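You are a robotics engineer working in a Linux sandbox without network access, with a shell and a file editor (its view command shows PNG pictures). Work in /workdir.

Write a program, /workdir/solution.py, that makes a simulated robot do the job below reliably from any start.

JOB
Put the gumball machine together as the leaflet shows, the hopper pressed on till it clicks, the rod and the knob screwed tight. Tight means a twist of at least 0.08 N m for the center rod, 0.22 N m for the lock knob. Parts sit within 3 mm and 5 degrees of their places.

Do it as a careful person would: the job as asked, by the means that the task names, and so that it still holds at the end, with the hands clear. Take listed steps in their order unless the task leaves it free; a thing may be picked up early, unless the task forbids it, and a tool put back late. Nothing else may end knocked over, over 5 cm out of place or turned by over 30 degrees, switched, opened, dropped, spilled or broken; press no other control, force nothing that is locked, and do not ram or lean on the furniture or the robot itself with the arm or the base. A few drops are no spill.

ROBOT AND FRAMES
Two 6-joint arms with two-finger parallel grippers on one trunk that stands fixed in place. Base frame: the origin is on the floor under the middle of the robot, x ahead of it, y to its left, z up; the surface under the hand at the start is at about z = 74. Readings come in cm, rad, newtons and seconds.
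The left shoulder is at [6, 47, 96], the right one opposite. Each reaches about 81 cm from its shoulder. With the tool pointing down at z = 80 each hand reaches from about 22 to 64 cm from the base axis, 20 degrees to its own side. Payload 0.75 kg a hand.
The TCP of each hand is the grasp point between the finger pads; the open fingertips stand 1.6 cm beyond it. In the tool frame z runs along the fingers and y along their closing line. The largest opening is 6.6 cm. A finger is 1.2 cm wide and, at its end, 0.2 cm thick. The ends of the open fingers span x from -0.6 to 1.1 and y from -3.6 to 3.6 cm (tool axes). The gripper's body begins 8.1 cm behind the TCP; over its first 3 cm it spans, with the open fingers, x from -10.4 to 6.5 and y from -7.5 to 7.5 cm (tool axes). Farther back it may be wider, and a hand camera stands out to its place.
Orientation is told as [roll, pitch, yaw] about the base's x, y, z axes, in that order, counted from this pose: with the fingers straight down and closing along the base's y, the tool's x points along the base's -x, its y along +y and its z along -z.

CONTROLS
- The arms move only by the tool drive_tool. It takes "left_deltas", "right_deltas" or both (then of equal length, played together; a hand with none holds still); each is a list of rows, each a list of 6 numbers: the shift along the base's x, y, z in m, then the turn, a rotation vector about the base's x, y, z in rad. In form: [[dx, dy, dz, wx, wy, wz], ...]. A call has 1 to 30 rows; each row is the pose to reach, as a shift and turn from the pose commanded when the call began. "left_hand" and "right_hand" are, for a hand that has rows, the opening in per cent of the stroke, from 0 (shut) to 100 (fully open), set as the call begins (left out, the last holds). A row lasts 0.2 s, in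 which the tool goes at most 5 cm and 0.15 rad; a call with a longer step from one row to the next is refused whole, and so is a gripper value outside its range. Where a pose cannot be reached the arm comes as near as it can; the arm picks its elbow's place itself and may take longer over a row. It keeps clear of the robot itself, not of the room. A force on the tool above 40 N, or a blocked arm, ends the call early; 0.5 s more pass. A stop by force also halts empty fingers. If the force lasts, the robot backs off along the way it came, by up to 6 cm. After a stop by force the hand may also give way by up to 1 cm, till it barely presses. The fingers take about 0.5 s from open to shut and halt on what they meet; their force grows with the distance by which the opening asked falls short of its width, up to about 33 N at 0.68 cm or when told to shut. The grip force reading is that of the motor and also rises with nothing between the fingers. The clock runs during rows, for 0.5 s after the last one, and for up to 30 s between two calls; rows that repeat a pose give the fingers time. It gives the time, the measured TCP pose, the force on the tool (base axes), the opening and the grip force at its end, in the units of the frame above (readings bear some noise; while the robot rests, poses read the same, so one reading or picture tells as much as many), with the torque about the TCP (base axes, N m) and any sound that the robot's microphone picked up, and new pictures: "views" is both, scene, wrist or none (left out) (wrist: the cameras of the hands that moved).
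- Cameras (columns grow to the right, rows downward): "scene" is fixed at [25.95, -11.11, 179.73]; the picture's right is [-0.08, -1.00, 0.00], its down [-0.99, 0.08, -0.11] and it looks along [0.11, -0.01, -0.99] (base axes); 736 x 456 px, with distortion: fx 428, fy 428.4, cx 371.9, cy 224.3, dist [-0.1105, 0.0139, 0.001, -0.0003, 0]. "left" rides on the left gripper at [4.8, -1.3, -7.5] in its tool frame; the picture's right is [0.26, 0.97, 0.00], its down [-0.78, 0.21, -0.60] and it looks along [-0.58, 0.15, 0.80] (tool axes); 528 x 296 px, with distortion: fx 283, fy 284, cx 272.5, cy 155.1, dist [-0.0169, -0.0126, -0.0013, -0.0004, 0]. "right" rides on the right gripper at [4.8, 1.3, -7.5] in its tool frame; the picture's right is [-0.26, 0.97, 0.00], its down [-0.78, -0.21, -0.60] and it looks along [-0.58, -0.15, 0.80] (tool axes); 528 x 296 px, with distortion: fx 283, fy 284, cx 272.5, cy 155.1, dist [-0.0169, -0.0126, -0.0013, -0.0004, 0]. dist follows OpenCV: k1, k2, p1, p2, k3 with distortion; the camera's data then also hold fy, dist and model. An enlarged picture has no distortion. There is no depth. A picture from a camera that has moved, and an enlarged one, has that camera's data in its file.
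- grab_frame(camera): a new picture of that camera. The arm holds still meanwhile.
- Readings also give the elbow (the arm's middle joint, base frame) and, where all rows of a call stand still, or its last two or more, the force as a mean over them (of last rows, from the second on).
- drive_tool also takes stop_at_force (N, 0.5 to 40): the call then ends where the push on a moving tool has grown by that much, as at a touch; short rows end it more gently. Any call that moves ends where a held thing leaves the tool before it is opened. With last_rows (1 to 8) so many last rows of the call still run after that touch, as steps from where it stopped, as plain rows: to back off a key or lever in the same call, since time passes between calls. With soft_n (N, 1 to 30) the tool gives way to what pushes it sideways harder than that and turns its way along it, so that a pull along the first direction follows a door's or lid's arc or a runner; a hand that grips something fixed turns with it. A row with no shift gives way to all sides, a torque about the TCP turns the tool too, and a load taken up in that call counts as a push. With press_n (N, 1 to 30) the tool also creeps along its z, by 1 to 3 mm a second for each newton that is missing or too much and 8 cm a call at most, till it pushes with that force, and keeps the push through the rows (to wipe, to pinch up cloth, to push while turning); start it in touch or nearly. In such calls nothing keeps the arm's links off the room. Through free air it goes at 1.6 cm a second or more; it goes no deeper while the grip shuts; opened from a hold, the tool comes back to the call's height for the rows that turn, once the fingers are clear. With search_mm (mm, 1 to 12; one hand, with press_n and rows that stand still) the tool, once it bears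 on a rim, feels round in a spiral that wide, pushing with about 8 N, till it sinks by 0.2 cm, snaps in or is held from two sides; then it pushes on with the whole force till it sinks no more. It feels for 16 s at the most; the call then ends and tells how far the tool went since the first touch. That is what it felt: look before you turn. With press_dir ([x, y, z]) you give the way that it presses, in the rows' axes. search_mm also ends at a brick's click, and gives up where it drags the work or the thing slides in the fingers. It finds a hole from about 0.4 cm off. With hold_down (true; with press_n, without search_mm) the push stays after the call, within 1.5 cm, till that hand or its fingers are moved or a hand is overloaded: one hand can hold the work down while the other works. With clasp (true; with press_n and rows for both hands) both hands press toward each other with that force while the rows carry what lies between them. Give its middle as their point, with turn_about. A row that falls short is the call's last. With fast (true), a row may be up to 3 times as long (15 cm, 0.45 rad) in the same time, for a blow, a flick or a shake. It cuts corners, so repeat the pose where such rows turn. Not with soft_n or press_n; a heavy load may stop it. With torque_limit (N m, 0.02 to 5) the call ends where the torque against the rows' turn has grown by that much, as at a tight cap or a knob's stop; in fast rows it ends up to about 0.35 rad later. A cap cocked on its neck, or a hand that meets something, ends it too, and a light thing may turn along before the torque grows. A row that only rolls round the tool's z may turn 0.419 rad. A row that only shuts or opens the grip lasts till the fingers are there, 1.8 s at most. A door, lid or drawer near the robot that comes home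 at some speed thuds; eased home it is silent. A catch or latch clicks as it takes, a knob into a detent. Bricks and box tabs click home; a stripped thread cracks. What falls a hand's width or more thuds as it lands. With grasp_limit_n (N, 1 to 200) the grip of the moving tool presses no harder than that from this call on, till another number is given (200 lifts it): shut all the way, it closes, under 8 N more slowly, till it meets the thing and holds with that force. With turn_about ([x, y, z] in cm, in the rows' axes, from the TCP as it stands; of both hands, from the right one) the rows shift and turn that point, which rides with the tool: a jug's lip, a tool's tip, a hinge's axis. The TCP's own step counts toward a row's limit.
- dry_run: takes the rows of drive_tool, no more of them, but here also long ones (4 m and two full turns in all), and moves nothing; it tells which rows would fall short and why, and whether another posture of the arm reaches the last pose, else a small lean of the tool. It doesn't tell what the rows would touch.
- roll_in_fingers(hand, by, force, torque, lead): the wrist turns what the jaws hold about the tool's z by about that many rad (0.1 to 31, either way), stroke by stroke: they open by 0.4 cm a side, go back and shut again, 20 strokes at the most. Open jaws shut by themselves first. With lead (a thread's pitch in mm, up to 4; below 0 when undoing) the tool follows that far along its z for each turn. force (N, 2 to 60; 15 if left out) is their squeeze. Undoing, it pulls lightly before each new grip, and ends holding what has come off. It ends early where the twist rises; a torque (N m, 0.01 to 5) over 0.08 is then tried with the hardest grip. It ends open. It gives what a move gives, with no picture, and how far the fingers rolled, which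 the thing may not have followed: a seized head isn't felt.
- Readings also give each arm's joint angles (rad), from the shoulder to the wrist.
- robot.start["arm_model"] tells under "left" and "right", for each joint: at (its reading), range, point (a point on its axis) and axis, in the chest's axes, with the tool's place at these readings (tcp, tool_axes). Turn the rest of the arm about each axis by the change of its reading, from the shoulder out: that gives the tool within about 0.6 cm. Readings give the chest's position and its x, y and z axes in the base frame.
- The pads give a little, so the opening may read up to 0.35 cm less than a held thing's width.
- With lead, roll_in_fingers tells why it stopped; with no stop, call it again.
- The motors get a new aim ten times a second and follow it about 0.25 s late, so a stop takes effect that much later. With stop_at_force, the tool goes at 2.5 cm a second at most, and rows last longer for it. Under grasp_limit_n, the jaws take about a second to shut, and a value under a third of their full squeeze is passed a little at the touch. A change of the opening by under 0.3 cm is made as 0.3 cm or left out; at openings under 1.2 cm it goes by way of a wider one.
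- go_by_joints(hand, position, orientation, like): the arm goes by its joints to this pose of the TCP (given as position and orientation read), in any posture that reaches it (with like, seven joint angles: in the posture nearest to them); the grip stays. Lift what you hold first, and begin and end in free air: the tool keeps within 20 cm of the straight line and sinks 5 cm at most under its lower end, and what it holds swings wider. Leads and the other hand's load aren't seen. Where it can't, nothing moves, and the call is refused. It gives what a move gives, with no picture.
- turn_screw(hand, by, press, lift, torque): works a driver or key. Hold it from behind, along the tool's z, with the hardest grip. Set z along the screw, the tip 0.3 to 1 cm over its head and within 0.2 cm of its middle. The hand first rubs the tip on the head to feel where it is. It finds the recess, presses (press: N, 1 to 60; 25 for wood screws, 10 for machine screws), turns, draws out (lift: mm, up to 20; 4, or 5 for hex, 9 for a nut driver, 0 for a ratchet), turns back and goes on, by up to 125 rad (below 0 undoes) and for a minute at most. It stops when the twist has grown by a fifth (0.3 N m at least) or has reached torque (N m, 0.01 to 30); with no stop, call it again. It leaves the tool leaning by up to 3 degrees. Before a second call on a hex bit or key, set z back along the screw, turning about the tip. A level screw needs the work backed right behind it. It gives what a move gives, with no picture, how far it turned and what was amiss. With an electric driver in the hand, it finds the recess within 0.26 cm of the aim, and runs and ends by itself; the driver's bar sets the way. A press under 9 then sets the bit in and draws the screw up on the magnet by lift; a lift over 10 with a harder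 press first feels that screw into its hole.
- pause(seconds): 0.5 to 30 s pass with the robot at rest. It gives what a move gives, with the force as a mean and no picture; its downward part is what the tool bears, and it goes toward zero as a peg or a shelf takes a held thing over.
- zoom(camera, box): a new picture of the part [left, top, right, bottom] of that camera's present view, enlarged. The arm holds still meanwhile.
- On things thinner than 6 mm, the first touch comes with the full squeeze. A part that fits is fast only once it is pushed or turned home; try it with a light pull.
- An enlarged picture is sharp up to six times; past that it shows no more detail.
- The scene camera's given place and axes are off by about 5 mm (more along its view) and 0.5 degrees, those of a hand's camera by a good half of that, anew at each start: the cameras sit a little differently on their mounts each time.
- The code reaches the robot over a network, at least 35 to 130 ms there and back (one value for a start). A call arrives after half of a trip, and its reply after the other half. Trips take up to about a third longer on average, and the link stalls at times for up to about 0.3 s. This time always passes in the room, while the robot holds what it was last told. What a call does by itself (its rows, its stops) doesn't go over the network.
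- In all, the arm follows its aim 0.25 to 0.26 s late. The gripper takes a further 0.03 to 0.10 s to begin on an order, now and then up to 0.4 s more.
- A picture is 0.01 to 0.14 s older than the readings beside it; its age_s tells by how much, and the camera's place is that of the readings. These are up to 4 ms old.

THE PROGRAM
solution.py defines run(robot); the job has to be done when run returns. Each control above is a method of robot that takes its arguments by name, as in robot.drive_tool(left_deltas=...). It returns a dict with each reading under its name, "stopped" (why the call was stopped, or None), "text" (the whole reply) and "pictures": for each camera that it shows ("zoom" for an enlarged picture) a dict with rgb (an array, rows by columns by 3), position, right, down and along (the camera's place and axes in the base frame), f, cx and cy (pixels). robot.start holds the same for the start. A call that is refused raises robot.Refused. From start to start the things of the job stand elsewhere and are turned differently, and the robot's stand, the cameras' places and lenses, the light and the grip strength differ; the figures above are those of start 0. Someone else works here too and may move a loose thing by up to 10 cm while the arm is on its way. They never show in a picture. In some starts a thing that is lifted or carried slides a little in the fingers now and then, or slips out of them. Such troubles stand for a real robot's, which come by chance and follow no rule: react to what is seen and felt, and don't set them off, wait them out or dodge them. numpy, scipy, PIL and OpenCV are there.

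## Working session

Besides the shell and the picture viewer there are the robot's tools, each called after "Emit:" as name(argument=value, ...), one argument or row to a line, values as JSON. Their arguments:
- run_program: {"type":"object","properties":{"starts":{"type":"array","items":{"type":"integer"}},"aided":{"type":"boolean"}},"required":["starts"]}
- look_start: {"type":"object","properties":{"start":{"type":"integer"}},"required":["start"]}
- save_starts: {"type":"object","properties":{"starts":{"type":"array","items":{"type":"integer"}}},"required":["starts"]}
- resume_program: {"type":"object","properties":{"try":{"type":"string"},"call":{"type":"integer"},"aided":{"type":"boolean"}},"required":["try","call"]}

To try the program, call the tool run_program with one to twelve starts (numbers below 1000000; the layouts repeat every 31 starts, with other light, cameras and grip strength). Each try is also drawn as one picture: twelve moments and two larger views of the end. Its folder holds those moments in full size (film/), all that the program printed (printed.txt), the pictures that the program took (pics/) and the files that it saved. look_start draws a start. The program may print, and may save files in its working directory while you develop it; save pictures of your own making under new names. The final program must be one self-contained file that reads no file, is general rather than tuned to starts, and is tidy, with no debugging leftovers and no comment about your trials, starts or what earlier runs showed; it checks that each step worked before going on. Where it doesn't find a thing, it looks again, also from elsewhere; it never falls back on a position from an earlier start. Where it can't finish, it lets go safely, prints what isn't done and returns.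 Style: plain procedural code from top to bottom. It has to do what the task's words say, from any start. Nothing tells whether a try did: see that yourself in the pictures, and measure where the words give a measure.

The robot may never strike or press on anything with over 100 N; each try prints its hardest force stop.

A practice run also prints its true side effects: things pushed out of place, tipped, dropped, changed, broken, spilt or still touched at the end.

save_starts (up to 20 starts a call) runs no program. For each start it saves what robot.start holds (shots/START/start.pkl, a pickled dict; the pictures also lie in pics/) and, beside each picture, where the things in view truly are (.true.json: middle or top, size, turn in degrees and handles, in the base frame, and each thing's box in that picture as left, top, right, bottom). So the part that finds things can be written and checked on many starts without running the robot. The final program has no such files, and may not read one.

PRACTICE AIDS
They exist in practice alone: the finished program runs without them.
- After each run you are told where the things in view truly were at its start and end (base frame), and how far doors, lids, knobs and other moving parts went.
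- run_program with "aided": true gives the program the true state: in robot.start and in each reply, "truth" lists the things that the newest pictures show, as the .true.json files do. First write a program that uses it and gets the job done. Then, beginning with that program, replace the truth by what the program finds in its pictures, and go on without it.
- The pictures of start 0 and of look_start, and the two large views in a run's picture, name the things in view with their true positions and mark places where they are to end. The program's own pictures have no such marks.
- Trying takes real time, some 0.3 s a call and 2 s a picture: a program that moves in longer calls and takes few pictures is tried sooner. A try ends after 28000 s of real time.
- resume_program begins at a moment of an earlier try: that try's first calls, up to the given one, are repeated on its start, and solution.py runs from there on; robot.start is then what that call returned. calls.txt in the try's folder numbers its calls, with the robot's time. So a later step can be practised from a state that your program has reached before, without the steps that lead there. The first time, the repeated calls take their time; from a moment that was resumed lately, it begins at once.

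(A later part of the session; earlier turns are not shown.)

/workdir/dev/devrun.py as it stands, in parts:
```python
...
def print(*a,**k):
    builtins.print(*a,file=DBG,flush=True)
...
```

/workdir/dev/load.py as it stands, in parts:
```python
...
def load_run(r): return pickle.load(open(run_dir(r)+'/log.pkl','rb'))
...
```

```bash
cd /workdir; cat src/f_handling.py src/g_fitting.py
```

```text
# ---------------------------------------------------------------- picking up and putting down

# For each part: the height of the fingertips, the width between them, the opening on the way there, and for a
# part that is taken by its wall the wall's distance from the middle.
GRIPS = {"base": (6.2, 0.58, 3.0, 4.91), "cup": (2.0, 4.8, 6.6, 0), "mechanism": (3.3, 2.27, 4.2, 0), "hopper": (1.8, 0.96, 3.0, 0),
         "wheel": (1.2, 2.14, 4.2, 0), "plate": (0.6, 3.4, 5.2, 0), "rod": (4.6, 1.39, 4.6, 0), "globe": (8.5, 0.25, 2.4, 3.72),
         "ring": (0.35, 1.08, 3.0, 3.86), "lid": (2.0, 3.17, 5.2, 0), "knob": (0.35, 2.8, 5.0, 0)}
GRIP_STEPS = {"base": 4, "cup": 4, "mechanism": 2, "rod": 6}
TIP = np.array([0.3, 0, 1.5])


def grips(name):
    """The poses, in a part's frame, in which a tool can hold it, each with its lean."""
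    height, _, _, wall = GRIPS[name]
    count = GRIP_STEPS.get(name, 24)
    tip = TIP * [0.5 if name in ("rod", "knob") else 1, 1, 1]
    for lean in (0, 0.17, 0.33, 0.48, 0.62, 0.75):
        for yaw in np.arange(count) * 2 * np.pi / count:
            for side in ((1, -1) if wall else (0,)):
                spot = turn([0, 0, yaw]) @ [0, side * wall, height + 0.4 * lean] + [0, 0.39 * (name == "mechanism"), 0]
                rot = turn([0, 0, yaw]) @ turn([0, -lean, 0]) @ DOWN
                if name != "base" or spot[1] > -1:
                    yield pose(spot - rot @ tip + turn([0, 0, yaw]) @ [0.8 * lean, 0, 0], rot), lean


def grip_cost(world, things, hand, name, tool):
    """How awkward it is to have the hand at this pose; None where it can't be."""
    if not in_reach(hand, tool):
        return None
    points = apply(tool, hand_points(GRIPS[name][2]))
    room = min(clearance(world, things, points), points[:len(HAND_POINTS), 2].min() - TABLE_Z - 1)
    if room < 0.6:
        return None
    return 0.2 * abs(joints_for(hand, tool)[5]) + 0.5 * max(3 - room, 0) + 0.15 * max(length(wrist_of(hand, tool)) - 56, 0)


def grip_choices(world, name, hands=HANDS, upright=False):
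    """The ways to pick up a part where it is, best first, as (cost, hand, tool pose in the part's frame)."""
    place, things, choices = placed(world, name), obstacles(world, [name]), []
    for grip, lean in grips(name):
        for hand in hands:
            cost = None if upright and lean else grip_cost(world, things, hand, name, place @ grip)
            if cost is not None:
                choices.append((cost + 2.5 * lean + 0.3 * (hand == "left"), hand, grip))
    return sorted(choices, key=lambda choice: choice[0])


def look_at(world, hand, name, extra=1.0):
    return observe(world, snap(world, hand, outline(world, name, extra)), name)


def pick(world, name, hand, grip):
    """Looks at a part, takes it with this grip and lifts it a little. Tells whether it is held."""
    _, width, wide, _ = GRIPS[name]
    park(world, HANDS[hand == "left"])
    travel(world, hand, view_pose(world, hand, name, yaw_of(placed(world, name) @ grip @ pose(rot=DOWN))), width=FULL_OPENING)
    if not (look_at(world, hand, name, 3.0) and look_at(world, hand, name)):
        return False
    above = BODIES[name][3] - GRIPS[name][0] + 1.5
    travel(world, hand, raised(placed(world, name) @ grip, min(above, 4.5 if name != "rod" else 99)))
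    look_at(world, hand, name)
    set_fingers(world, hand, wide, 2)
    settle(world, hand, raised(placed(world, name) @ grip, above), TIP, 0.25, 2)
    glide(world, hand, [raised(placed(world, name) @ grip, 0.3)], pace=1.0)
    look_at(world, hand, name)
    settle(world, hand, placed(world, name) @ grip, TIP, 0.08, 4, 0.7)
    print("   pick miss", (difference(placed(world, hand), placed(world, name) @ grip) * [10, 10, 10, 57, 57, 57]).round(1))  # DBG
    set_fingers(world, hand, 0, 6)
    print("   width", opening(world, hand))  # DBG
    take_along(world, hand, name, grip)
    glide(world, hand, [raised(placed(world, hand), 4)], pace=1.5)
    return look_at(world, hand, name) and look_at(world, hand, name)


def take_along(world, hand, name, grip):
    """Hangs a part on the hand whose fingers have just shut on it and drawn it to their middle."""
    local = inverse(placed(world, hand)) @ placed(world, name)
    local[1, 3] -= apply(local @ grip, TIP)[1]
    set_frame(world, name, hand, local, [0.15, 0.15, 0.15, 0.04, 0.04, 0.05])
    world["held"][hand] = name


def let_go(world, hand, parent, spread):
    name = world["held"].pop(hand)
    hang(world, name, parent)
    loosen(world, name, spread)
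    set_fingers(world, hand, GRIPS[name][2], 4)


# ---------------------------------------------------------------- making room and bringing things within reach

WORK_REACH = 51.5


def footprint(name, place):
    """Points round the outside of a part as it stands at this place."""
    x, y, radius, _ = PLINTH if name == "base" else BODIES[name]
    angles = (np.arange(24) + 0.5) * np.pi / 12
    ways = np.column_stack([np.cos(angles), np.sin(angles), np.zeros(24)])
    return apply(place, np.clip(ways * 1.6, -1, 1) * [x, y, 0] + ways * radius)


def mark_out(world):
    """Takes the area that the parts span as the place to work in."""
    points = np.vstack([footprint(name, placed(world, name)) for name in BODIES])
    world["area"] = ConvexHull(points[:, :2]).equations
    world["back"] = max(points[:, 0].max() + 1.5, placed(world, "stand")[0, 3] + 9)


def inside_area(world, points):
    return -(points[..., :2] @ world["area"][:, :2].T + world["area"][:, 2]).max(-1)


def spot_grid():
    return np.mgrid[20:72:1.25, -55:35:1.25, TABLE_Z:TABLE_Z + 1].reshape(3, -1).T


def from_shoulder(points):
    return np.linalg.norm(points[..., :2] - SHOULDER["right"][:2], axis=-1)


def plan_site(world):
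    """Where to slide the base so that the right hand can work upright over it, and which parts lie in its way."""
    base, sites = placed(world, "base"), spot_grid()
    rim = footprint("base", base) - base[:3, 3]
    sites = sites[(from_shoulder(sites) < WORK_REACH - 0.7) & (inside_area(world, sites[:, None] + rim).min(1) > -1.0)]
    shares = np.linspace(0, 1, 15)[:, None, None]
    shifts = shares * (sites - base[:3, 3])
    cost = 0.12 * np.linalg.norm(sites - base[:3, 3], axis=1) + 0.15 * np.abs(from_shoulder(sites) - 48)
    gaps = {}
    for name in BODIES:
        if name not in ("base", "rod") and world["parent"][name] == "table":
            gaps[name] = sideways_gap((base, PLINTH), footprint(name, placed(world, name)) - shifts[3:, :, None]).min((0, 2))
            cost += (gaps[name] < 1.2) * {"stand": 100, "globe": 6, "hopper": 4}.get(name, 3) + 0.5 * ramp(gaps[name], 4, 1)
    best = cost.argmin()
    return sites[best], [name for name in gaps if gaps[name][best] < 1.2]


def plan_relay(world, name, lane=()):
    """A way to pick up a part and a free place for it from which the right hand can fit it."""
    things, spots = obstacles(world, [name]) + list(lane), spot_grid()
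    size = length(footprint(name, pose()).max(0)) if BODIES[name][0] else BODIES[name][2]
    gaps = np.min([sideways_gap(thing, spots) for thing in things], axis=0) - size
    from_base = np.linalg.norm(spots[:, :2] - placed(world, "base")[:2, 3], axis=1)
    costs = 2 * ramp(gaps, 6, 1) + 2 * ramp(from_base, 19, 11) + ramp(from_shoulder(spots), 52, 58) + 0.02 * np.abs(spots[:, 1])
    usable = (gaps > 1.0) & (inside_area(world, spots) > min(size, 4.5) - 1) & (from_shoulder(spots) < 57.5)
    spots = spots[usable][np.argsort(costs[usable])]
    costs, tried, best = np.sort(costs[usable]), [], None
    for cost, hand, grip in grip_choices(world, name):
        kind = (hand, round(grip[2, 2], 2))
        if tried.count(kind) >= 2 or best and cost > best[0]:
            continue
        tried.append(kind)
        reach = np.linalg.norm(spots[:, :2] - SHOULDER[hand][:2], axis=1) < 57.5 + 21 * np.sqrt(1 - min(grip[2, 2] ** 2, 1))
        for spot, spot_cost in list(zip(spots[reach], costs[reach]))[:60:4]:
            for swing in (0, 0.4, -0.4, 0.9, -0.9):
                place = pose(spot, yaw=heading(hand, spot) + swing - yaw_of(grip @ pose(rot=DOWN)))
                there = grip_cost(world, things, hand, name, place @ grip)
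                if there is not None and (best is None or cost + there + spot_cost < best[0]) and plan_fitting(world, name, place, True):
                    best = (cost + there + spot_cost, hand, grip, place)
    return best and best[1:]


def tool_for(world, hand, place):
    """The tool's pose that has the held part at this place."""
    return place @ inverse(world["local"][world["held"][hand]])


def stand_on_table(world, name, spread):
    place = world["local"][name]
    set_frame(world, name, "table", pose(place[:3, 3] * [1, 1, 0], yaw=yaw_of(place)), [spread, spread, 0, 0, 0, 0.2 * spread])


def put_down(world, hand, place):
    name = world["held"][hand]
    travel(world, hand, tool_for(world, hand, raised(place, 3)))
    loosen(world, name, [0.05, 0.05, 0.05, 0.01, 0.01, 0.01])
    look_at(world, hand, name)
    settle(world, hand, tool_for(world, hand, raised(place, 0.3)), TIP, 0.3, 2)
    glide(world, hand, [tool_for(world, hand, raised(place, -0.25))], pace=0.3, free=False)
    let_go(world, hand, "table", np.zeros(6))
    stand_on_table(world, name, 0.3)
    glide(world, hand, [raised(placed(world, hand), BODIES[name][3] - GRIPS[name][0] + 2.5)], pace=1.5)


# ---------------------------------------------------------------- fitting the parts

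# For each part: its place in the base's frame, in how many turns it fits there, and how far it slides in.
SEATS = {"cup": ((0, 0.73, 4.19), 2, 0.55), "mechanism": ((0, -4.91, 4.48), 1, 4.5), "hopper": ((0, 0, 8.5), 4, 0.55),
         "wheel": ((0, 0, 9.6), 6, 3.9), "plate": ((0, 0, 10.5), 3, 1.6), "rod": ((0, 0, 12.2), 12, 1.3),
         "globe": ((0, 0, 9.6), 12, 1.85), "ring": ((0, 0, 18.4), 12, 0.8), "lid": ((0, 0, 19.2), 12, 4.0),
         "knob": ((0, 0, 22.3), 12, 1.0)}


def plan_fitting(world, name, place, any_will_do=False):
    """An upright grip for the right hand on a part at this place, and the seat in the base's frame that goes with it."""
    spot, count, _ = SEATS[name]
    base, things, best = placed(world, "base"), obstacles(world, [name]), None
    top = SEATS["rod"][0][2] + 12 if name in ("globe", "lid", "knob") else spot[2] + 5
    for grip, lean in grips(name):
        if lean:
            break
        here = grip_cost(world, things, "right", name, place @ grip)
        if here is None or best and here > best[0]:
            continue
        for yaw in np.arange(count) * 2 * np.pi / count:
            tool = raised(base @ pose(spot, yaw=yaw) @ grip, top - spot[2])
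            if in_reach("right", tool, SPAN + 1):
                cost = here + 0.4 * abs(wrap(yaw_of(tool @ pose(rot=DOWN)) - 0.3)) + 0.3 * max(length(wrist_of("right", tool)) - 56, 0)
                if best is None or cost < best[0]:
                    best = (cost, grip, pose(spot, yaw=yaw))
        if best and any_will_do:
            break
    return best and best[1:]


def watch_pose(world, target):
    """A pose of the left hand, clear of the right one, whose camera sees this point from the side."""
    things, points = obstacles(world), hand_points(FULL_OPENING)
    other = apply(placed(world, "right"), carried_points(world, "right"))
    choices = [(abs(wrap(way + np.pi / 2)) + distance / 10 + 2 * abs(lean - 0.45), way, lean, distance)
               for way in heading("left", target) + np.linspace(-0.6, 0.6, 9) for lean in (0.45, 0.3, 0.15) for distance in (32, 36, 40, 45)]
    for _, way, lean, distance in sorted(choices):
        rot = turn([0, 0, way]) @ turn([0, -lean, 0]) @ DOWN
        tool = pose(target - rot @ (world["mount"]["left"][:3, 3] + distance * np.array([-0.62, 0.08, 0.78])), rot)
        spots = apply(tool, points)
        if in_reach("left", tool, SPAN - 1) and clearance(world, things, spots) > 3 and np.linalg.norm(spots[:, None] - other, axis=2).min() > 8:
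            return tool
    return None


def machine(world):
    return ["base"] + [name for name in SEATS if world["parent"][name] == "base"]


def watch(world, camera, names):
    """Measures several parts in one picture. Gives the names of those that were seen."""
    view = snap(world, camera, np.vstack([outline(world, name, 0.7) for name in names]))
    return [name for name in names if observe(world, view, name)]
```

```bash
cd /workdir; for f in devrun xlib xlib2 xlib3 x3 x2 x9 x8 load truth mont; do echo "#### $f"; cat dev/$f.py; done; cat dev/py; ls runs | tail -5
```

```text
#### devrun

# ---- dev harness
import pickle,traceback,time
LOG=[]; OBS=[]; TRUTH={}
import builtins
DBG=open('dbg.txt','w')
def print(*a,**k):
    builtins.print(*a,file=DBG,flush=True)
def say(*a):
    print(*a); builtins.print(*a)
np.set_printoptions(precision=2,suppress=True,linewidth=200)
class Proxy:
    def __init__(s,r): s.r=r; s.start=r.start; s.Refused=r.Refused; s.note(r.start)
    def note(s,rep):
        t=rep.get('truth')
        if t:
            for x in (t if isinstance(t,list) else t['things']):
                n=x['name'].split()[-1]
                if n in MESHES and 'foot_top_z' in x: TRUTH[n]=x
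    def __getattr__(s,n):
        def f(**kw):
            rep=getattr(s.r,n)(**kw); s.note(rep); LOG.append((n,kw,{k:v for k,v in rep.items() if k not in('pictures',)}))
            extra=[l for l in rep['text'].split('\n') if not l.startswith(('left','right','chest','clock','truth','picture','zoom','1','2','3','4','5','6')) and l.strip()]
            if n not in('zoom','grab_frame') and (extra or rep['stopped']): print('   #%d %s: %s'%(len(LOG),n,' | '.join(extra)[:420]))
            return rep
        return f
_measure=measure
def measure(world,view,name):
    before=placed(world,name); f=_measure(world,view,name)
    OBS.append(dict(call=len(LOG),name=name,view={k:v for k,v in view.items() if k not in('image','looks')},before=before,fit=f,
        frames={n:placed(world,n) for n in world['local']},parent=dict(world['parent']),width={h:opening(world,h) for h in HANDS},doubt=None if f is None else f['rates']@world['doubt']@f['rates'].T))
    if VERBOSE: print('   obs%d #%d %s %s'%(len(OBS)-1,len(LOG),view['camera'],name),'none' if f is None else 'n%d m%.2f s%.0f %s'%(f['count'],f['merit'],f['surprise'],(f['step']*[10,10,10,57,57,57]).round(1)))
    return f
VERBOSE=True
def from_truth(world):
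    for n,x in TRUTH.items():
        set_frame(world,n,'table',pose([x['centre'][0],x['centre'][1],x['foot_top_z'][0]-74],yaw=np.radians(x['yaw']-90*(n=='rod'))),[.3,.3,0,0,0,.03])
    x=TRUTH['rod']; set_frame(world,'stand','table',pose([x['centre'][0],x['centre'][1],0]),[.3,.3,0,0,0,.03])
    world['back']=x['centre'][0]+11
def tell(world,*names):
    for n in names:
        x=TRUTH[n]; T=placed(world,n); c=apply(T,[0,0,BODIES[n][3]/2])
        print('   TRUE',n,x['centre'],x['yaw'],'tilt',x['tilt'],x['foot_top_z'],'| est',c.round(2),round(np.degrees(yaw_of(T)),1),'tilt',round(np.degrees(tilt_of(T)),1))
def run(robot):
    t0=time.process_time()
    try: main(Proxy(robot))
    except Exception: say(traceback.format_exc()[-700:])
    finally: pickle.dump(dict(log=LOG,obs=OBS),open('log.pkl','wb')); print('cpu',round(time.process_time()-t0),'calls',len(LOG))
def checkpoint(world,tag):
    w={k:v for k,v in world.items() if k not in('robot',)}
    w['reply']={k:v for k,v in w['reply'].items() if k!='pictures'}; w['lens']={c:{k:v for k,v in l.items() if k!='rgb'} for c,l in w['lens'].items()}
    pickle.dump((w,TRUTH,CALL0[0]+len(LOG)),open('cp_%s.pkl'%tag,'wb')); print('CHECKPOINT',tag,CALL0[0]+len(LOG))
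CALL0=[0]
def restore(robot,path):
    w,t,n=pickle.load(open(path,'rb')); w['robot']=robot; TRUTH.update(t); CALL0[0]=n
    return w
def rel(world,name,seat):
    return (difference(inverse(placed(world,'base'))@placed(world,name),seat)*[10,10,10,57,57,57]).round(1)
def true_rel(name):
    if name not in TRUTH or 'base' not in TRUTH: return ''
    b,x=TRUTH['base'],TRUTH[name]; d=turn([0,0,-np.radians(b['yaw'])])@(np.array(x['centre'])-b['centre'])
    return 'true rel %s foot %.1f yaw %.0f tilt %d base %s %s'%(d[:2].round(2),x['foot_top_z'][0]-74,wrap(x['yaw']-b['yaw'],360),x['tilt'],b['centre'][:2],b['yaw'])
#### xlib
def fetch(world,name):
    plan=plan_fitting(world,name,placed(world,name))
    if not plan:
        hand,grip,place=plan_relay(world,name); print('relay',name,hand,place[:3,3],round(np.degrees(tilt_of(grip@pose(rot=DOWN)))))
        assert pick(world,name,hand,grip); put_down(world,hand,place); tell(world,name)
        plan=plan_fitting(world,name,placed(world,name))
    grip,seat=plan
    assert pick(world,name,'right',grip); tell(world,name)
    return seat
def hover(world,name,seat):
    entry=SEATS[name][2]; B=lambda:placed(world,'base')
    top=max(entry+2,max(placed(world,n)[2,3]+BODIES[n][3] for n in machine(world))+1-(B()@seat)[2,3])
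    travel(world,'right',tool_for(world,'right',raised(B()@seat,top)))
    W=watch_pose(world,(B()@seat)[:3,3]+UP*entry); travel(world,'left',W)
    loosen(world,name,[.05,.05,.05,.01,.01,.01])
    names=machine(world)+[name]
    watch(world,'left',names); watch(world,'right',names[::-1]); print(' hover',rel(world,name,seat),true_rel(name))
    glide(world,'right',[tool_for(world,'right',raised(B()@seat,entry+1))],pace=1.5)
    for k in range(2):
        foot=world['local'][name][:3,3]
        ok=settle(world,'right',tool_for(world,'right',raised(B()@seat,entry+.35)),foot,.06,8,SCALE.get(name,1))
        a=rel(world,name,seat); watch(world,'left',names); watch(world,'right',names[::-1]); print(' settled',ok,a,rel(world,name,seat),true_rel(name))
SCALE={'cup':.7}
def lower(world,name,seat,to,pace=.5):
    r=glide(world,'right',[tool_for(world,'right',raised(placed(world,'base')@seat,to))],pace=pace,free=False)
    a=rel(world,name,seat); loosen(world,name,[.05,.05,.05,.015,.015,.015]); watch(world,'left',machine(world)+[name]); watch(world,'right',[name])
    print(' lowered to',to,a,rel(world,name,seat),true_rel(name),r['right_ft_force'])
def release(world,name,seat):
    let_go(world,'right','base',[.05,.05,.1,.02,.02,.02]); glide(world,'right',[raised(placed(world,'right'),BODIES[name][3]-GRIPS[name][0]+3)],pace=1.5)
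    watch(world,'left',machine(world)); watch(world,'right',machine(world)); say(name,'released',rel(world,name,seat),true_rel(name))
#### xlib2
HOST={'cup':'base','mechanism':'base','hopper':'base','wheel':'hopper','plate':'wheel','rod':'hopper','globe':'hopper','ring':'globe','lid':'rod','knob':'rod'}
def seat_of(world,name,seat):
    B=placed(world,'base'); H=placed(world,HOST[name]); S=B@seat
    if HOST[name]!='base':
        z=(inverse(H)@S)[2,3]; S[:3,3]=apply(H,[0,0,z])
    return S
def rel2(world,name,seat):
    return (difference(placed(world,name),seat_of(world,name,seat))*[10,10,10,57,57,57]).round(1)
def true_w(name):
    x=TRUTH[name]; h=TRUTH.get('hopper',TRUTH['base']); b=TRUTH['base']
    return 'TRUE %s foot %.1f yaw %.0f tilt %d base %s %s'%((np.array(x['centre'])-b['centre'])[:2].round(1),x['foot_top_z'][0]-74,x['yaw'],x['tilt'],b['centre'][:2],b['yaw'])
def focus(world,cam,name,seat,r):
    c=apply(seat_of(world,name,seat),[0,0,SEATS[name][2]])
    pts=c+np.mgrid[-r:r:2j,-r:r:2j,-3:3:2j].reshape(3,-1).T*[.75,.75,1]
    v=snap(world,cam,pts); return [n for n in [name]+machine(world)[::-1] if observe(world,v,n)]
def hover2(world,name,seat,r=4.5):
    entry=SEATS[name][2]; S=lambda:seat_of(world,name,seat)
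    top=max(entry+2,max(placed(world,n)[2,3]+BODIES[n][3] for n in machine(world))+1-S()[2,3])
    travel(world,'right',tool_for(world,'right',raised(S(),top)))
    W=watch_pose(world,S()[:3,3]+UP*entry); travel(world,'left',W,width=6.6)
    loosen(world,name,[.05,.05,.05,.01,.01,.01])
    names=machine(world)+[name]
    watch(world,'left',names); watch(world,'right',names[::-1]); print(' hover',rel2(world,name,seat),true_w(name))
    glide(world,'right',[tool_for(world,'right',raised(S(),entry+1))],pace=1.5)
    for k in range(2):
        foot=world['local'][name][:3,3]
        ok=settle(world,'right',tool_for(world,'right',raised(S(),entry+.35)),foot,.05,8)
        a=rel2(world,name,seat); focus(world,'left',name,seat,r); focus(world,'right',name,seat,r); say(' settled',ok,a,rel2(world,name,seat),true_w(name))
def lower2(world,name,seat,to,pace=.5,r=4.5):
    q=glide(world,'right',[tool_for(world,'right',raised(seat_of(world,name,seat),to))],pace=pace,free=False)
    a=rel2(world,name,seat); loosen(world,name,[.05,.05,.05,.015,.015,.015]); focus(world,'left',name,seat,r); focus(world,'right',name,seat,r)
    say(' lowered to',to,a,rel2(world,name,seat),true_w(name),q['right_ft_force'],opening(world,'right'))
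#### xlib3
def roll(world,hand,angle,sink=0,step=.13,**o):
    a=world['aim'][hand]; b=joints_for(hand,raised(forward(hand,a)[0],-sink))+[0,0,0,0,0,angle]
    n=int(abs(angle)/step)+1
    return drive(world,hand,list(np.linspace(a,b,n+1)[1:])+[b,b],**o)
def nudge(world,hand,d):
    b=joints_for(hand,pose(d)@forward(hand,world['aim'][hand])[0]); return drive(world,hand,[(b+world['aim'][hand])/2,b,b,b,b])
def J(world): return joints_for('right',world['read']['right'])
def tr(n): x=TRUTH[n]; return x['centre'],x['yaw']
SIDES={'rod':6,'knob':12}
def take_again(world,name,seat,j6,x,look=True):
    hand='right'; set_fingers(world,hand,GRIPS[name][2],3,grasp_limit_n=200)
    roll(world,hand,j6-J(world)[5],-.1)
    if look: focus(world,'right',name,seat,4.5); focus(world,'left',name,seat,4.5)
    T=placed(world,name); H=placed(world,hand); grip=pose([x,0,GRIPS[name][0]+1.5],DOWN)
    goal=min([T@pose(yaw=i*2*np.pi/SIDES[name])@grip for i in range(SIDES[name])],key=lambda g:length(difference(g,H)[3:]))
    ok=settle(world,hand,goal,TIP*[0,1,1],.06,6,.7); print('off',ok,(difference(placed(world,hand),goal)*[10,10,10,57,57,57]).round(1))
    world['way'][hand][:]=0; a=J(world)+world['bias'][hand]; drive(world,hand,[a,a])
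def run_down(world,name,seat,stroke=np.pi):
    hand='right'; total=0
    for k in range(16):
        take_again(world,name,seat,-stroke/2,0.0,k%3==0)
        set_fingers(world,hand,0,12,grasp_limit_n=2); w0=opening(world,hand); p0=world['read'][hand]; F=[]; W=[]; M=[]
        for i in range(round(stroke/.349)):
            r=roll(world,hand,.349,.01); total+=.349; F.append(length(r['right_mean force'][:2])); W.append(opening(world,hand)); M.append(r['right_moment'][2]); w0=min(w0,W[-1])
            if W[-1]>w0+.045 or 'pop' in r['text']: break
        print('  ',k,round(total/6.283,2),(difference(world['read'][hand],p0)*10).round(1)[:3],'F',round(max(F),1),'W',np.array(W),'M',round(np.mean(M),3),tr(name),TRUTH['hopper']['centre'])
        T=world['local'][name]; y=yaw_of(inverse(placed(world,world['parent'][name]))@placed(world,hand)@pose(rot=DOWN))
        set_frame(world,name,world['parent'][name],pose(T[:3,3]-UP*.349*len(W)/62.8,yaw=y),[.02,.02,.04,.003,.003,.05])
        if W[-1]>w0+.045 or 'pop' in r['text']: break
    set_fingers(world,hand,GRIPS[name][2],3,grasp_limit_n=200)
def twist_now(world,n=4):
    return np.mean([call(world,'pause',seconds=.5)['right_moment'][2] for _ in range(n)])
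#### x3
def rel(world,name,seat):
    return (difference(inverse(placed(world,'base'))@placed(world,name),seat)*[10,10,10,57,57,57]).round(1)
def true_rel(name):
    b,x=TRUTH['base'],TRUTH[name]; d=turn([0,0,-np.radians(b['yaw'])])@(np.array(x['centre'])-b['centre'])
    return 'true rel %s foot %.1f yaw %.0f tilt %d base %s %s'%(d[:2].round(2),x['foot_top_z'][0]-74,wrap(x['yaw']-b['yaw'],360),x['tilt'],b['centre'][:2],b['yaw'])
def fetch(world,name):
    plan=plan_fitting(world,name,placed(world,name))
    if not plan:
        hand,grip,place=plan_relay(world,name); print('relay',name,hand,place[:3,3],round(np.degrees(tilt_of(grip@pose(rot=DOWN)))))
        assert pick(world,name,hand,grip); put_down(world,hand,place); tell(world,name)
        plan=plan_fitting(world,name,placed(world,name))
    grip,seat=plan
    assert pick(world,name,'right',grip); tell(world,name)
    return seat
def hover(world,name,seat):
    entry=SEATS[name][2]; B=lambda:placed(world,'base')
    top=max(entry+2,max(placed(world,n)[2,3]+BODIES[n][3] for n in machine(world))+1-(B()@seat)[2,3])
    travel(world,'right',tool_for(world,'right',raised(B()@seat,top)))
    W=watch_pose(world,(B()@seat)[:3,3]+UP*entry); travel(world,'left',W)
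    loosen(world,name,[.05,.05,.05,.01,.01,.01])
    names=machine(world)+[name]
    watch(world,'left',names); watch(world,'right',names[::-1]); print(' hover',rel(world,name,seat),true_rel(name))
    glide(world,'right',[tool_for(world,'right',raised(B()@seat,entry+1))],pace=1.5)
    for k in range(2):
        foot=world['local'][name][:3,3]
        ok=settle(world,'right',tool_for(world,'right',raised(B()@seat,entry+.35)),foot,.06,8,SCALE.get(name,1))
        a=rel(world,name,seat); watch(world,'left',names); watch(world,'right',names[::-1]); print(' settled',ok,a,rel(world,name,seat),true_rel(name))
SCALE={'cup':.7}
def lower(world,name,seat,to,pace=.5):
    r=glide(world,'right',[tool_for(world,'right',raised(placed(world,'base')@seat,to))],pace=pace,free=False)
    a=rel(world,name,seat); loosen(world,name,[.05,.05,.05,.015,.015,.015]); watch(world,'left',machine(world)+[name]); watch(world,'right',[name])
    print(' lowered to',to,a,rel(world,name,seat),true_rel(name),r['right_ft_force'])
def release(world,name,seat):
    let_go(world,'right','base',[.05,.05,.1,.02,.02,.02]); glide(world,'right',[raised(placed(world,'right'),BODIES[name][3]-GRIPS[name][0]+3)],pace=1.5)
    watch(world,'left',machine(world)); watch(world,'right',machine(world)); say(name,'released',rel(world,name,seat),true_rel(name))
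def main(robot):
    world=new_world(robot)
    for h in HANDS: park(world,h)
    call(world,'grab_frame',camera='scene'); from_truth(world); mark_out(world)
    for h in HANDS: calibrate(world,h)
    for h in HANDS:
        travel(world,h,view_pose(world,h,'base',heading(h,placed(world,'base')[:3,3]))); look_at(world,h,'base',3); park(world,h)
    for name in ['cup','mechanism','hopper','wheel','plate']:
        print('=====',name); seat=fetch(world,name); hover(world,name,seat); e=SEATS[name][2]
        lower(world,name,seat,max(e-.5,-.3))
        if e>1: lower(world,name,seat,-.3,1.0)
        if name=='hopper':
            for to in(-1,-2,-3): lower(world,name,seat,to)
            lower(world,name,seat,0)
        release(world,name,seat)
#### x2
def main(robot):
    world=new_world(robot); from_truth(world)
    for h in HANDS: park(world,h)
    calibrate(world,'right'); hand='right'; name='base'
    for shift in ([-8,-3,0],[6,8,0]):
        shift=np.array(shift,float); B=placed(world,name)
        ch=[c for c in grip_choices(world,name,['right'])]
        _,hand,grip=min(ch,key=lambda c:c[0]-.3*(B[:3,:3]@c[2][:3,3])@shift/length(shift))
        travel(world, hand, view_pose(world, hand, name, yaw_of(placed(world, name) @ grip @ pose(rot=DOWN))), width=FULL_OPENING)
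        look_at(world, hand, name, 3.0)
        travel(world,hand,raised(placed(world,name)@grip,4.5),width=3.0); look_at(world,hand,name)
        glide(world, hand, [placed(world, name) @ grip], pace=1.5); set_fingers(world,hand,0,6)
        hang(world,name,hand); T0=placed(world,hand)
        for k in (1,2,3,4):
            r=glide(world,hand,[pose(shift*k/4+UP*.5)@placed(world,hand)] if 0 else [pose(shift*k/4)@T0],pace=1.0,free=False)
            loosen(world,name,[.2,.2,.2,.03,.03,.03]); look_at(world,hand,name); say(r['right_ft_force'],r['right_moment'],(difference(placed(world,hand),T0)*[1,1,1,57,57,57]).round(1)); tell(world,name)
        hang(world,name,'table'); set_fingers(world,hand,3.0); glide(world,hand,[raised(placed(world,hand),6)])
        T=world['local'][name]; set_frame(world,name,'table',pose(T[:3,3]*[1,1,0],yaw=yaw_of(T)),[.3,.3,0,0,0,.05])
    T0=placed(world,'base'); travel(world,hand,raised(T0@grip,4.5)); look_at(world,hand,name); glide(world, hand, [placed(world, name) @ grip], pace=1.5); set_fingers(world,hand,0,6);T0=placed(world,hand)
    for k in (1,2,3,4):
        r=glide(world,hand,[pose([0,2*k,0])@T0],pace=1.0,free=False)
    set_fingers(world,hand,3.0); glide(world,hand,[raised(placed(world,hand),8)])
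#### x9
def roll(world,hand,angle,sink=0,step=.13,**o):
    a=world['aim'][hand]; b=joints_for(hand,raised(forward(hand,a)[0],-sink))+[0,0,0,0,0,angle]
    n=int(abs(angle)/step)+1
    return drive(world,hand,list(np.linspace(a,b,n+1)[1:]),**o)
def main(robot):
    world=new_world(robot); hand='right'
    for h in HANDS: park(world,h)
    call(world,'grab_frame',camera='scene'); from_truth(world); mark_out(world); calibrate(world,hand)
    name='base'; travel(world,hand,view_pose(world,hand,name,heading(hand,placed(world,name)[:3,3]))); look_at(world,hand,name,3); look_at(world,hand,name)
    c=placed(world,name)[:3,3]; goal=pose(c+UP*17,turn([0,0,heading(hand,c)])@DOWN); travel(world,hand,goal); look_at(world,hand,name); settle(world,hand,goal,TIP,.1,3)
    roll(world,hand,-2.7); out=[]
    for a in [0]+[.6]*9+[-.6]*9:
        if a: roll(world,hand,a)
        v=snap(world,hand); d=world['doubt'].copy(); loosen(world,hand,[.3,.3,.3,.02,.02,.02]); f=measure(world,v,name); world['doubt']=d
        B=placed(world,name); B=twist(f['step'],apply(B,MESHES[name]['middle']))@B
        out.append((world['read'][hand].copy(),inverse(B)@placed(world,hand),f['merit'],world['reply']['right_joint angles']))
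    pickle.dump((out,world['local']['right eye'],world['mount'][hand]),open('roll.pkl','wb'))
#### x8
def roll(world,hand,angle,sink=0,step=.13,**o):
    a=world['aim'][hand]; b=joints_for(hand,raised(forward(hand,a)[0],-sink))+[0,0,0,0,0,angle]
    n=int(abs(angle)/step)+1
    return drive(world,hand,list(np.linspace(a,b,n+1)[1:]),**o)
def J(world): return np.array(world['reply']['right_joint angles'])[[0,1,3,4,5,6]]
def test(world,tag):
    j0=J(world); out=[]
    for a in (-np.pi/2,-np.pi/2,np.pi/2,np.pi/2):
        roll(world,'right',a); out.append(((J(world)-j0)*57.3).round(1)[:5].tolist())
    say(tag,out,'bias',(world['bias']['right']*57.3).round(1))
def main(robot):
    world=new_world(robot); hand='right'; park(world,'left')
    test(world,'start')
    goal=pose([46,-16,97],turn([0,0,.2])@DOWN); glide(world,hand,[goal]); settle(world,hand,goal,TIP,.1,3); test(world,'moved')
    r=robot.dry_run(right_deltas=[[0,0,0,0,0,.1],[.9,0,0,0,0,0]]); say(r['text'][-400:])
    j0=J(world); p0=world['read'][hand]
    r=glide(world,hand,[raised(goal,4)],stop_at_force=.5,free=False); say(r['stopped'],difference(world['read'][hand],p0))
    p1=world['read'][hand]; set_fingers(world,hand,6.6); say('after',difference(world['read'][hand],p1)*[1,1,1,57,57,57])
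    test(world,'stop+bias')
    r=glide(world,hand,[raised(goal,4)],stop_at_force=.5,free=False); say(r['stopped'])
    world['aim'][hand]=joints_for(hand,world['read'][hand]); test(world,'stop')
    r=call(world,'go_by_joints',hand=hand,position=[46,-16,99],orientation=[0,0,.2]); world['aim'][hand]=joints_for(hand,pose([46,-16,99],turn([0,0,.2])@DOWN)); say(r['right_position'],r['right_orientation'])
    test(world,'go')
#### load
import glob,sys,pickle,json,time
sys.path.insert(0,'/workdir/dev')
for f in sorted(glob.glob('/workdir/src/*.py')): exec(compile(open(f).read(),f,'exec'),globals())
from mont import mont
from truth import truth
np.set_printoptions(precision=2,suppress=True,linewidth=200)
def draw(view,shape,place,others,im=None,col=(0,255,0)):
    im=view['rgb'].copy() if im is None else im
    S=edge_samples(view,shape,place,others)
    for u,v in pixels(view,S['points']): im[int(round(v)),int(round(u))]=col
    return im
def drawall(world,view,names):
    view['pose']=placed(world,eye_of(view['camera'])); im=view['rgb'].copy()
    for n in names:
        sh=finger_mesh(opening(world,n),True) if n in HANDS else MESHES[n]; T=placed(world,n)
        draw(view,sh,T,in_the_way(world,view,n,sh,T),im)
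    return im
class _R: pass
def world_of(s):
    r=_R(); r.start=pickle.load(open(f'/workdir/shots/{s}/start.pkl','rb')); w=new_world(r); tr=truth(s)
    for n,x in tr.items(): set_frame(w,n,'table',pose([x['centre'][0],x['centre'][1],x['foot_top_z'][0]-74],yaw=np.radians(x['yaw']-90*(n=='rod'))),[.3,.3,0,0,0,.03])
    x=tr['rod']; set_frame(w,'stand','table',pose([x['centre'][0],x['centre'][1],0]),[.3,.3,0,0,0,.03]); w['back']=x['centre'][0]+11
    return w
def run_dir(r): return glob.glob(f'/workdir/runs/{r}*')[0]
def load_run(r): return pickle.load(open(run_dir(r)+'/log.pkl','rb'))
def obs_view(o):
    v=o['view']; P=v['pose']
    return make_view(dict(rgb=v['rgb'],f=v['f'],cx=v['centre'][0],cy=v['centre'][1],position=P[:3,3],right=P[:3,0],down=P[:3,1],along=P[:3,2]),v['camera'])
def obs_things(o):
    n=o['name']; sh=finger_mesh(o['width'][n],False) if n in HANDS else MESHES[n]
    oth=[] if n in HANDS else [(MESHES[k],T) for k,T in o['frames'].items() if k in MESHES and k!=n]+[(finger_mesh(o['width'][h],True),o['frames'][h]) for h in HANDS]
    T=o['before']; A=T if o['fit'] is None else twist(o['fit']['step'],apply(T,sh['middle']))@T
    return sh,T,A,oth
def show(r,idx,cols=3,scale=1,gamma=.8,raw=False,prior=False):
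    O=load_run(r)['obs'] if isinstance(r,str) else r; ims=[]
    for i in idx:
        o=O[i]; v=obs_view(o); sh,T,A,oth=obs_things(o); im=(255*(v['rgb']/255)**gamma).astype(np.uint8)
        if prior: draw(v,sh,T,oth,im,(255,0,255))
        if not raw: draw(v,sh,A,oth,im)
        cv2.putText(im,'%d %s %s %s'%(i,v['camera'],o['name'],'' if o['fit'] is None else '%.2f'%o['fit']['merit']),(2,12),0,.45,(255,255,0))
        ims.append(cv2.resize(im,(528,int(im.shape[0]*528/im.shape[1])),interpolation=cv2.INTER_AREA) if im.shape[1]>528 else im)
    mont(ims,'/tmp/a.png',cols,scale)
#### truth
import json,pickle
def truth(s):
    T={}
    for c in ['scene','left','right']:
        for x in json.load(open(f'/workdir/shots/{s%31}/pics/000_{c}.true.json'))['things']:
            if 'foot_top_z' in x: T[x['name'].split()[-1]]=x
    return {k:v for k,v in T.items() if k in 'base cup mechanism wheel plate globe ring lid hopper rod knob'.split()}
#### mont
import sys
from PIL import Image, ImageDraw
def mont(files,out,cols=2,scale=1.0,label=True):
    ims=[Image.open(f).convert('RGB') if isinstance(f,str) else Image.fromarray(f) for f in files]
    ims=[i.resize((int(i.width*scale),int(i.height*scale)),Image.LANCZOS) for i in ims]
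    w=max(i.width for i in ims);h=max(i.height for i in ims)
    rows=(len(ims)+cols-1)//cols
    W=Image.new('RGB',(w*cols,h*rows))
    for k,i in enumerate(ims):
        if label and isinstance(files[k],str):
            ImageDraw.Draw(i).text((2,2),files[k].split('/')[-1],fill=(255,255,0))
        W.paste(i,((k%cols)*w,(k//cols)*h))
    W.save(out)
if __name__=='__main__':
    mont(sys.argv[4:],sys.argv[1],int(sys.argv[2]),float(sys.argv[3]))
#!/bin/bash
PYTHONPATH=$PYTHONPATH:/workdir/dev exec python3 "$@"
024_start26
024_start8
025_start8
026_start8
027_start8
```

View /workdir/start0/pics/000_scene.png

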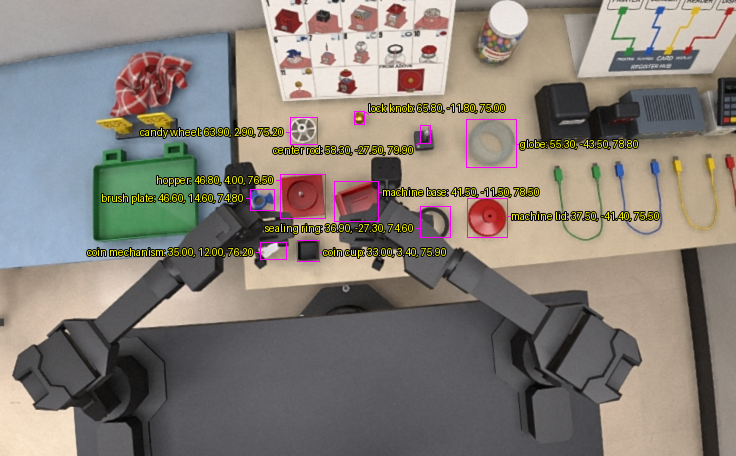

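```bash
cd /workdir; tail -c 1500 solution.py; echo; grep -v obs runs/027_start8/dbg.txt | cut -c1-260 | tail -30; ls runs/027_start8
```

```text
n range(round(stroke/.349)):
            r=roll(world,hand,.349,.01); total+=.349; F.append(length(r['right_mean force'][:2])); W.append(opening(world,hand)); M.append(r['right_moment'][2]); w0=min(w0,W[-1])
            if W[-1]>w0+.045 or 'pop' in r['text']: break
        print('  ',k,round(total/6.283,2),(difference(world['read'][hand],p0)*10).round(1)[:3],'F',round(max(F),1),'W',np.array(W),'M',round(np.mean(M),3),tr(name),TRUTH['hopper']['centre'])
        T=world['local'][name]; y=yaw_of(inverse(placed(world,world['parent'][name]))@placed(world,hand)@pose(rot=DOWN))
        set_frame(world,name,world['parent'][name],pose(T[:3,3]-UP*.349*len(W)/62.8,yaw=y),[.02,.02,.04,.003,.003,.05])
        if W[-1]>w0+.045 or 'pop' in r['text']: break
    set_fingers(world,hand,GRIPS[name][2],3,grasp_limit_n=200)
def twist_now(world,n=4):
    return np.mean([call(world,'pause',seconds=.5)['right_moment'][2] for _ in range(n)])
def main(robot):
    world=restore(robot,'/workdir/dev/cp_c.pkl'); name='rod'; seat=world['seat']; hand='right'
    lower2(world,name,seat,.7)
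    let_go(world,hand,'hopper',[.03,.03,.03,.01,.01,.02])
    run_down(world,name,seat); checkpoint(world,'d')
    take_again(world,name,seat,0,.15); set_fingers(world,hand,0,8,grasp_limit_n=25); say('zero',twist_now(world,8))
    for k in range(24):
        r=roll(world,hand,.052); m=twist_now(world); print(k*3+3,round(m,3),round(J(world)[5]*57.3,1),r['right_mean force'],opening(world,hand),tr(name),TRUTH['base']['yaw'])

   #132 drive_tool: heard: pop
   6 3.11 [ 2.7 -2.4 -0.3] F 5.4 W [1.54 1.46] M 0.065 ([47.0, -16.0, 92.3], 178.0) [46.9, -16.1, 85.2]
CHECKPOINT d 565
off True [ 0.2 -0.4  0.1  0.7 -0.6 -0. ]
zero 0.00625
3 0.002 -4.4 [-0.43, 0.08, -0.07] 1.42 ([46.9, -16.2, 92.2], 178.0) -91.0
6 0.012 -1.4 [2.15, 1.69, 2.15] 1.31 ([46.9, -16.2, 92.2], -173.0) -91.0
9 0.0 1.4 [-2.32, -1.7, -0.01] 1.31 ([46.8, -16.2, 92.3], -176.0) -91.0
12 0.022 4.5 [1.87, 1.28, 1.02] 1.31 ([46.8, -16.2, 92.2], -178.0) -91.0
15 0.015 7.4 [-0.97, -0.86, 1.38] 1.31 ([46.8, -16.2, 92.2], 179.0) -91.0
18 0.012 10.3 [1.57, 1.17, 1.42] 1.31 ([46.8, -16.2, 92.2], 176.0) -91.0
21 0.048 13.3 [0.72, 0.74, 0.74] 1.31 ([46.8, -16.2, 92.2], 173.0) -92.0
24 0.02 16.5 [-1.48, -1.3, -0.07] 1.31 ([46.9, -16.2, 92.2], 170.0) -92.0
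27 0.008 19.3 [-1.41, -1.12, 0.13] 1.31 ([46.8, -16.2, 92.2], 167.0) -92.0
30 0.022 22.3 [-1.16, -1.17, 0.07] 1.31 ([46.9, -16.2, 92.2], 164.0) -92.0
33 0.025 25.4 [1.1, 0.02, 3.35] 1.31 ([46.9, -16.2, 92.2], 161.0) -92.0
36 0.008 28.6 [-1.68, -1.66, 0.34] 1.31 ([46.9, -16.2, 92.2], 158.0) -92.0
39 0.055 31.3 [-1.98, -2.71, 0.04] 1.31 ([46.9, -16.2, 92.2], 155.0) -92.0
42 0.025 34.5 [-0.88, -1.41, 0.09] 1.31 ([46.9, -16.2, 92.2], 152.0) -92.0
45 0.015 37.4 [1.18, -0.73, 1.34] 1.31 ([46.9, -16.2, 92.2], 149.0) -92.0
48 -0.025 40.5 [-1.72, -1.8, 0.59] 1.31 ([46.9, -16.1, 92.2], 146.0) -92.0
51 0.048 43.4 [0.76, -1.1, 1.52] 1.31 ([46.9, -16.2, 92.2], 143.0) -92.0
54 -0.005 46.7 [-2.77, -2.78, 0.31] 1.31 ([46.9, -16.1, 92.2], 140.0) -92.0
57 0.025 49.4 [0.7, -1.82, -0.14] 1.31 ([46.9, -16.1, 92.2], 137.0) -92.0
60 0.035 52.5 [2.18, -0.67, 3.79] 1.31 ([46.9, -16.1, 92.2], 134.0) -92.0
63 0.032 55.4 [-1.53, -2.55, 0.29] 1.31 ([46.9, -16.1, 92.2], 131.0) -92.0
66 0.035 58.6 [-1.54, -1.6, 0.11] 1.31 ([46.9, -16.1, 92.2], 128.0) -92.0
69 0.045 61.4 [-0.54, -1.74, -0.25] 1.31 ([46.9, -16.1, 92.2], 126.0) -92.0
72 0.042 64.4 [0.2, -2.25, 0.56] 1.31 ([46.9, -16.1, 92.2], 122.0) -92.0
cpu 5 calls 268
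calls.txt
cp_d.pkl
dbg.txt
film
film.png
log.pkl
pics
printed.txt
solution.py
```

```bash
cd /workdir; cat > /tmp/q.py <<'E'
from load import *
L=load_run('027')['log']
for i,(n,kw,r) in list(enumerate(L))[-34:]:
    if 'right_position' in r and n=='drive_tool':
        print(i,n,len(kw.get('right_deltas',[])),{k:v for k,v in kw.items() if 'deltas' not in k},np.array(r['right_position']),np.degrees(r['right_orientation']).round(1),r.get('right_mean force'),r['right_moment'],r['right_gripper_width'],r['right_gripper_force'],[ (x['yaw']) for x in (r.get('truth') or []) if 'rod' in x['name']][:1])
print(L[-2][2]['text'])
E
dev/py /tmp/q.py
```

```text
238 drive_tool 3 {} [ 47.11 -16.54  92.96] [  1.1   2.4 -14.2] [0.7, -1.82, -0.14] [-0.13, 0.09, 0.04] 1.31 19.4 [137.0]
243 drive_tool 3 {} [ 47.09 -16.57  92.95] [  1.    2.4 -17.3] [2.18, -0.67, 3.79] [-0.11, 0.12, 0.02] 1.31 19.0 [134.0]
248 drive_tool 3 {} [ 47.04 -16.6   92.97] [  0.8   2.6 -20.3] [-1.53, -2.55, 0.29] [-0.08, -0.12, 0.04] 1.31 19.4 [131.0]
253 drive_tool 3 {} [ 47.05 -16.58  92.97] [  0.6   2.5 -23.4] [-1.54, -1.6, 0.11] [-0.07, -0.01, 0.01] 1.31 19.2 [128.0]
258 drive_tool 3 {} [ 47.06 -16.58  92.97] [  0.5   2.5 -26.1] [-0.54, -1.74, -0.25] [-0.16, 0.09, 0.03] 1.31 19.1 [126.0]
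263 drive_tool 3 {} [ 47.06 -16.59  92.96] [  0.3   2.5 -29.2] [0.2, -2.25, 0.56] [-0.15, 0.1, 0.01] 1.31 19.2 [123.0]
clock: 1070.3
left_position: [46.3, 8.75, 97.73]
left_orientation: [-0.063, -0.48, -1.531]
left_ft_force: [0.1, -0.5, -0.8]
left_mean force: [0.02, 0.07, 0.14]
left_moment: [0.01, -0.01, 0.01]
left_gripper_width: 6.58
left_gripper_force: 0.0
left_joint angles: [0.614, 0.541, 0.0, 1.138, 0.442, 1.239, -1.031]
left_elbow: [22.81, 35.17, 118.7]
right_position: [47.06, -16.6, 92.96]
right_orientation: [0.007, 0.044, -0.509]
right_ft_force: [-0.7, -1.3, 1.4]
right_mean force: [0.02, -1.69, 0.95]
right_moment: [-0.14, 0.09, 0.04]
right_gripper_width: 1.31
right_gripper_force: 19.1
right_joint angles: [0.62, 0.593, 0.0, 1.131, 0.044, 1.429, 1.124]
right_elbow: [23.7, -34.39, 117.51]
chest position: [-0.0, -0.01, 96.01]
chest axes: [[1.0, 0.0, 0.0], [0.0, 1.0, 0.0001], [0.0, -0.0001, 1.0]]
```

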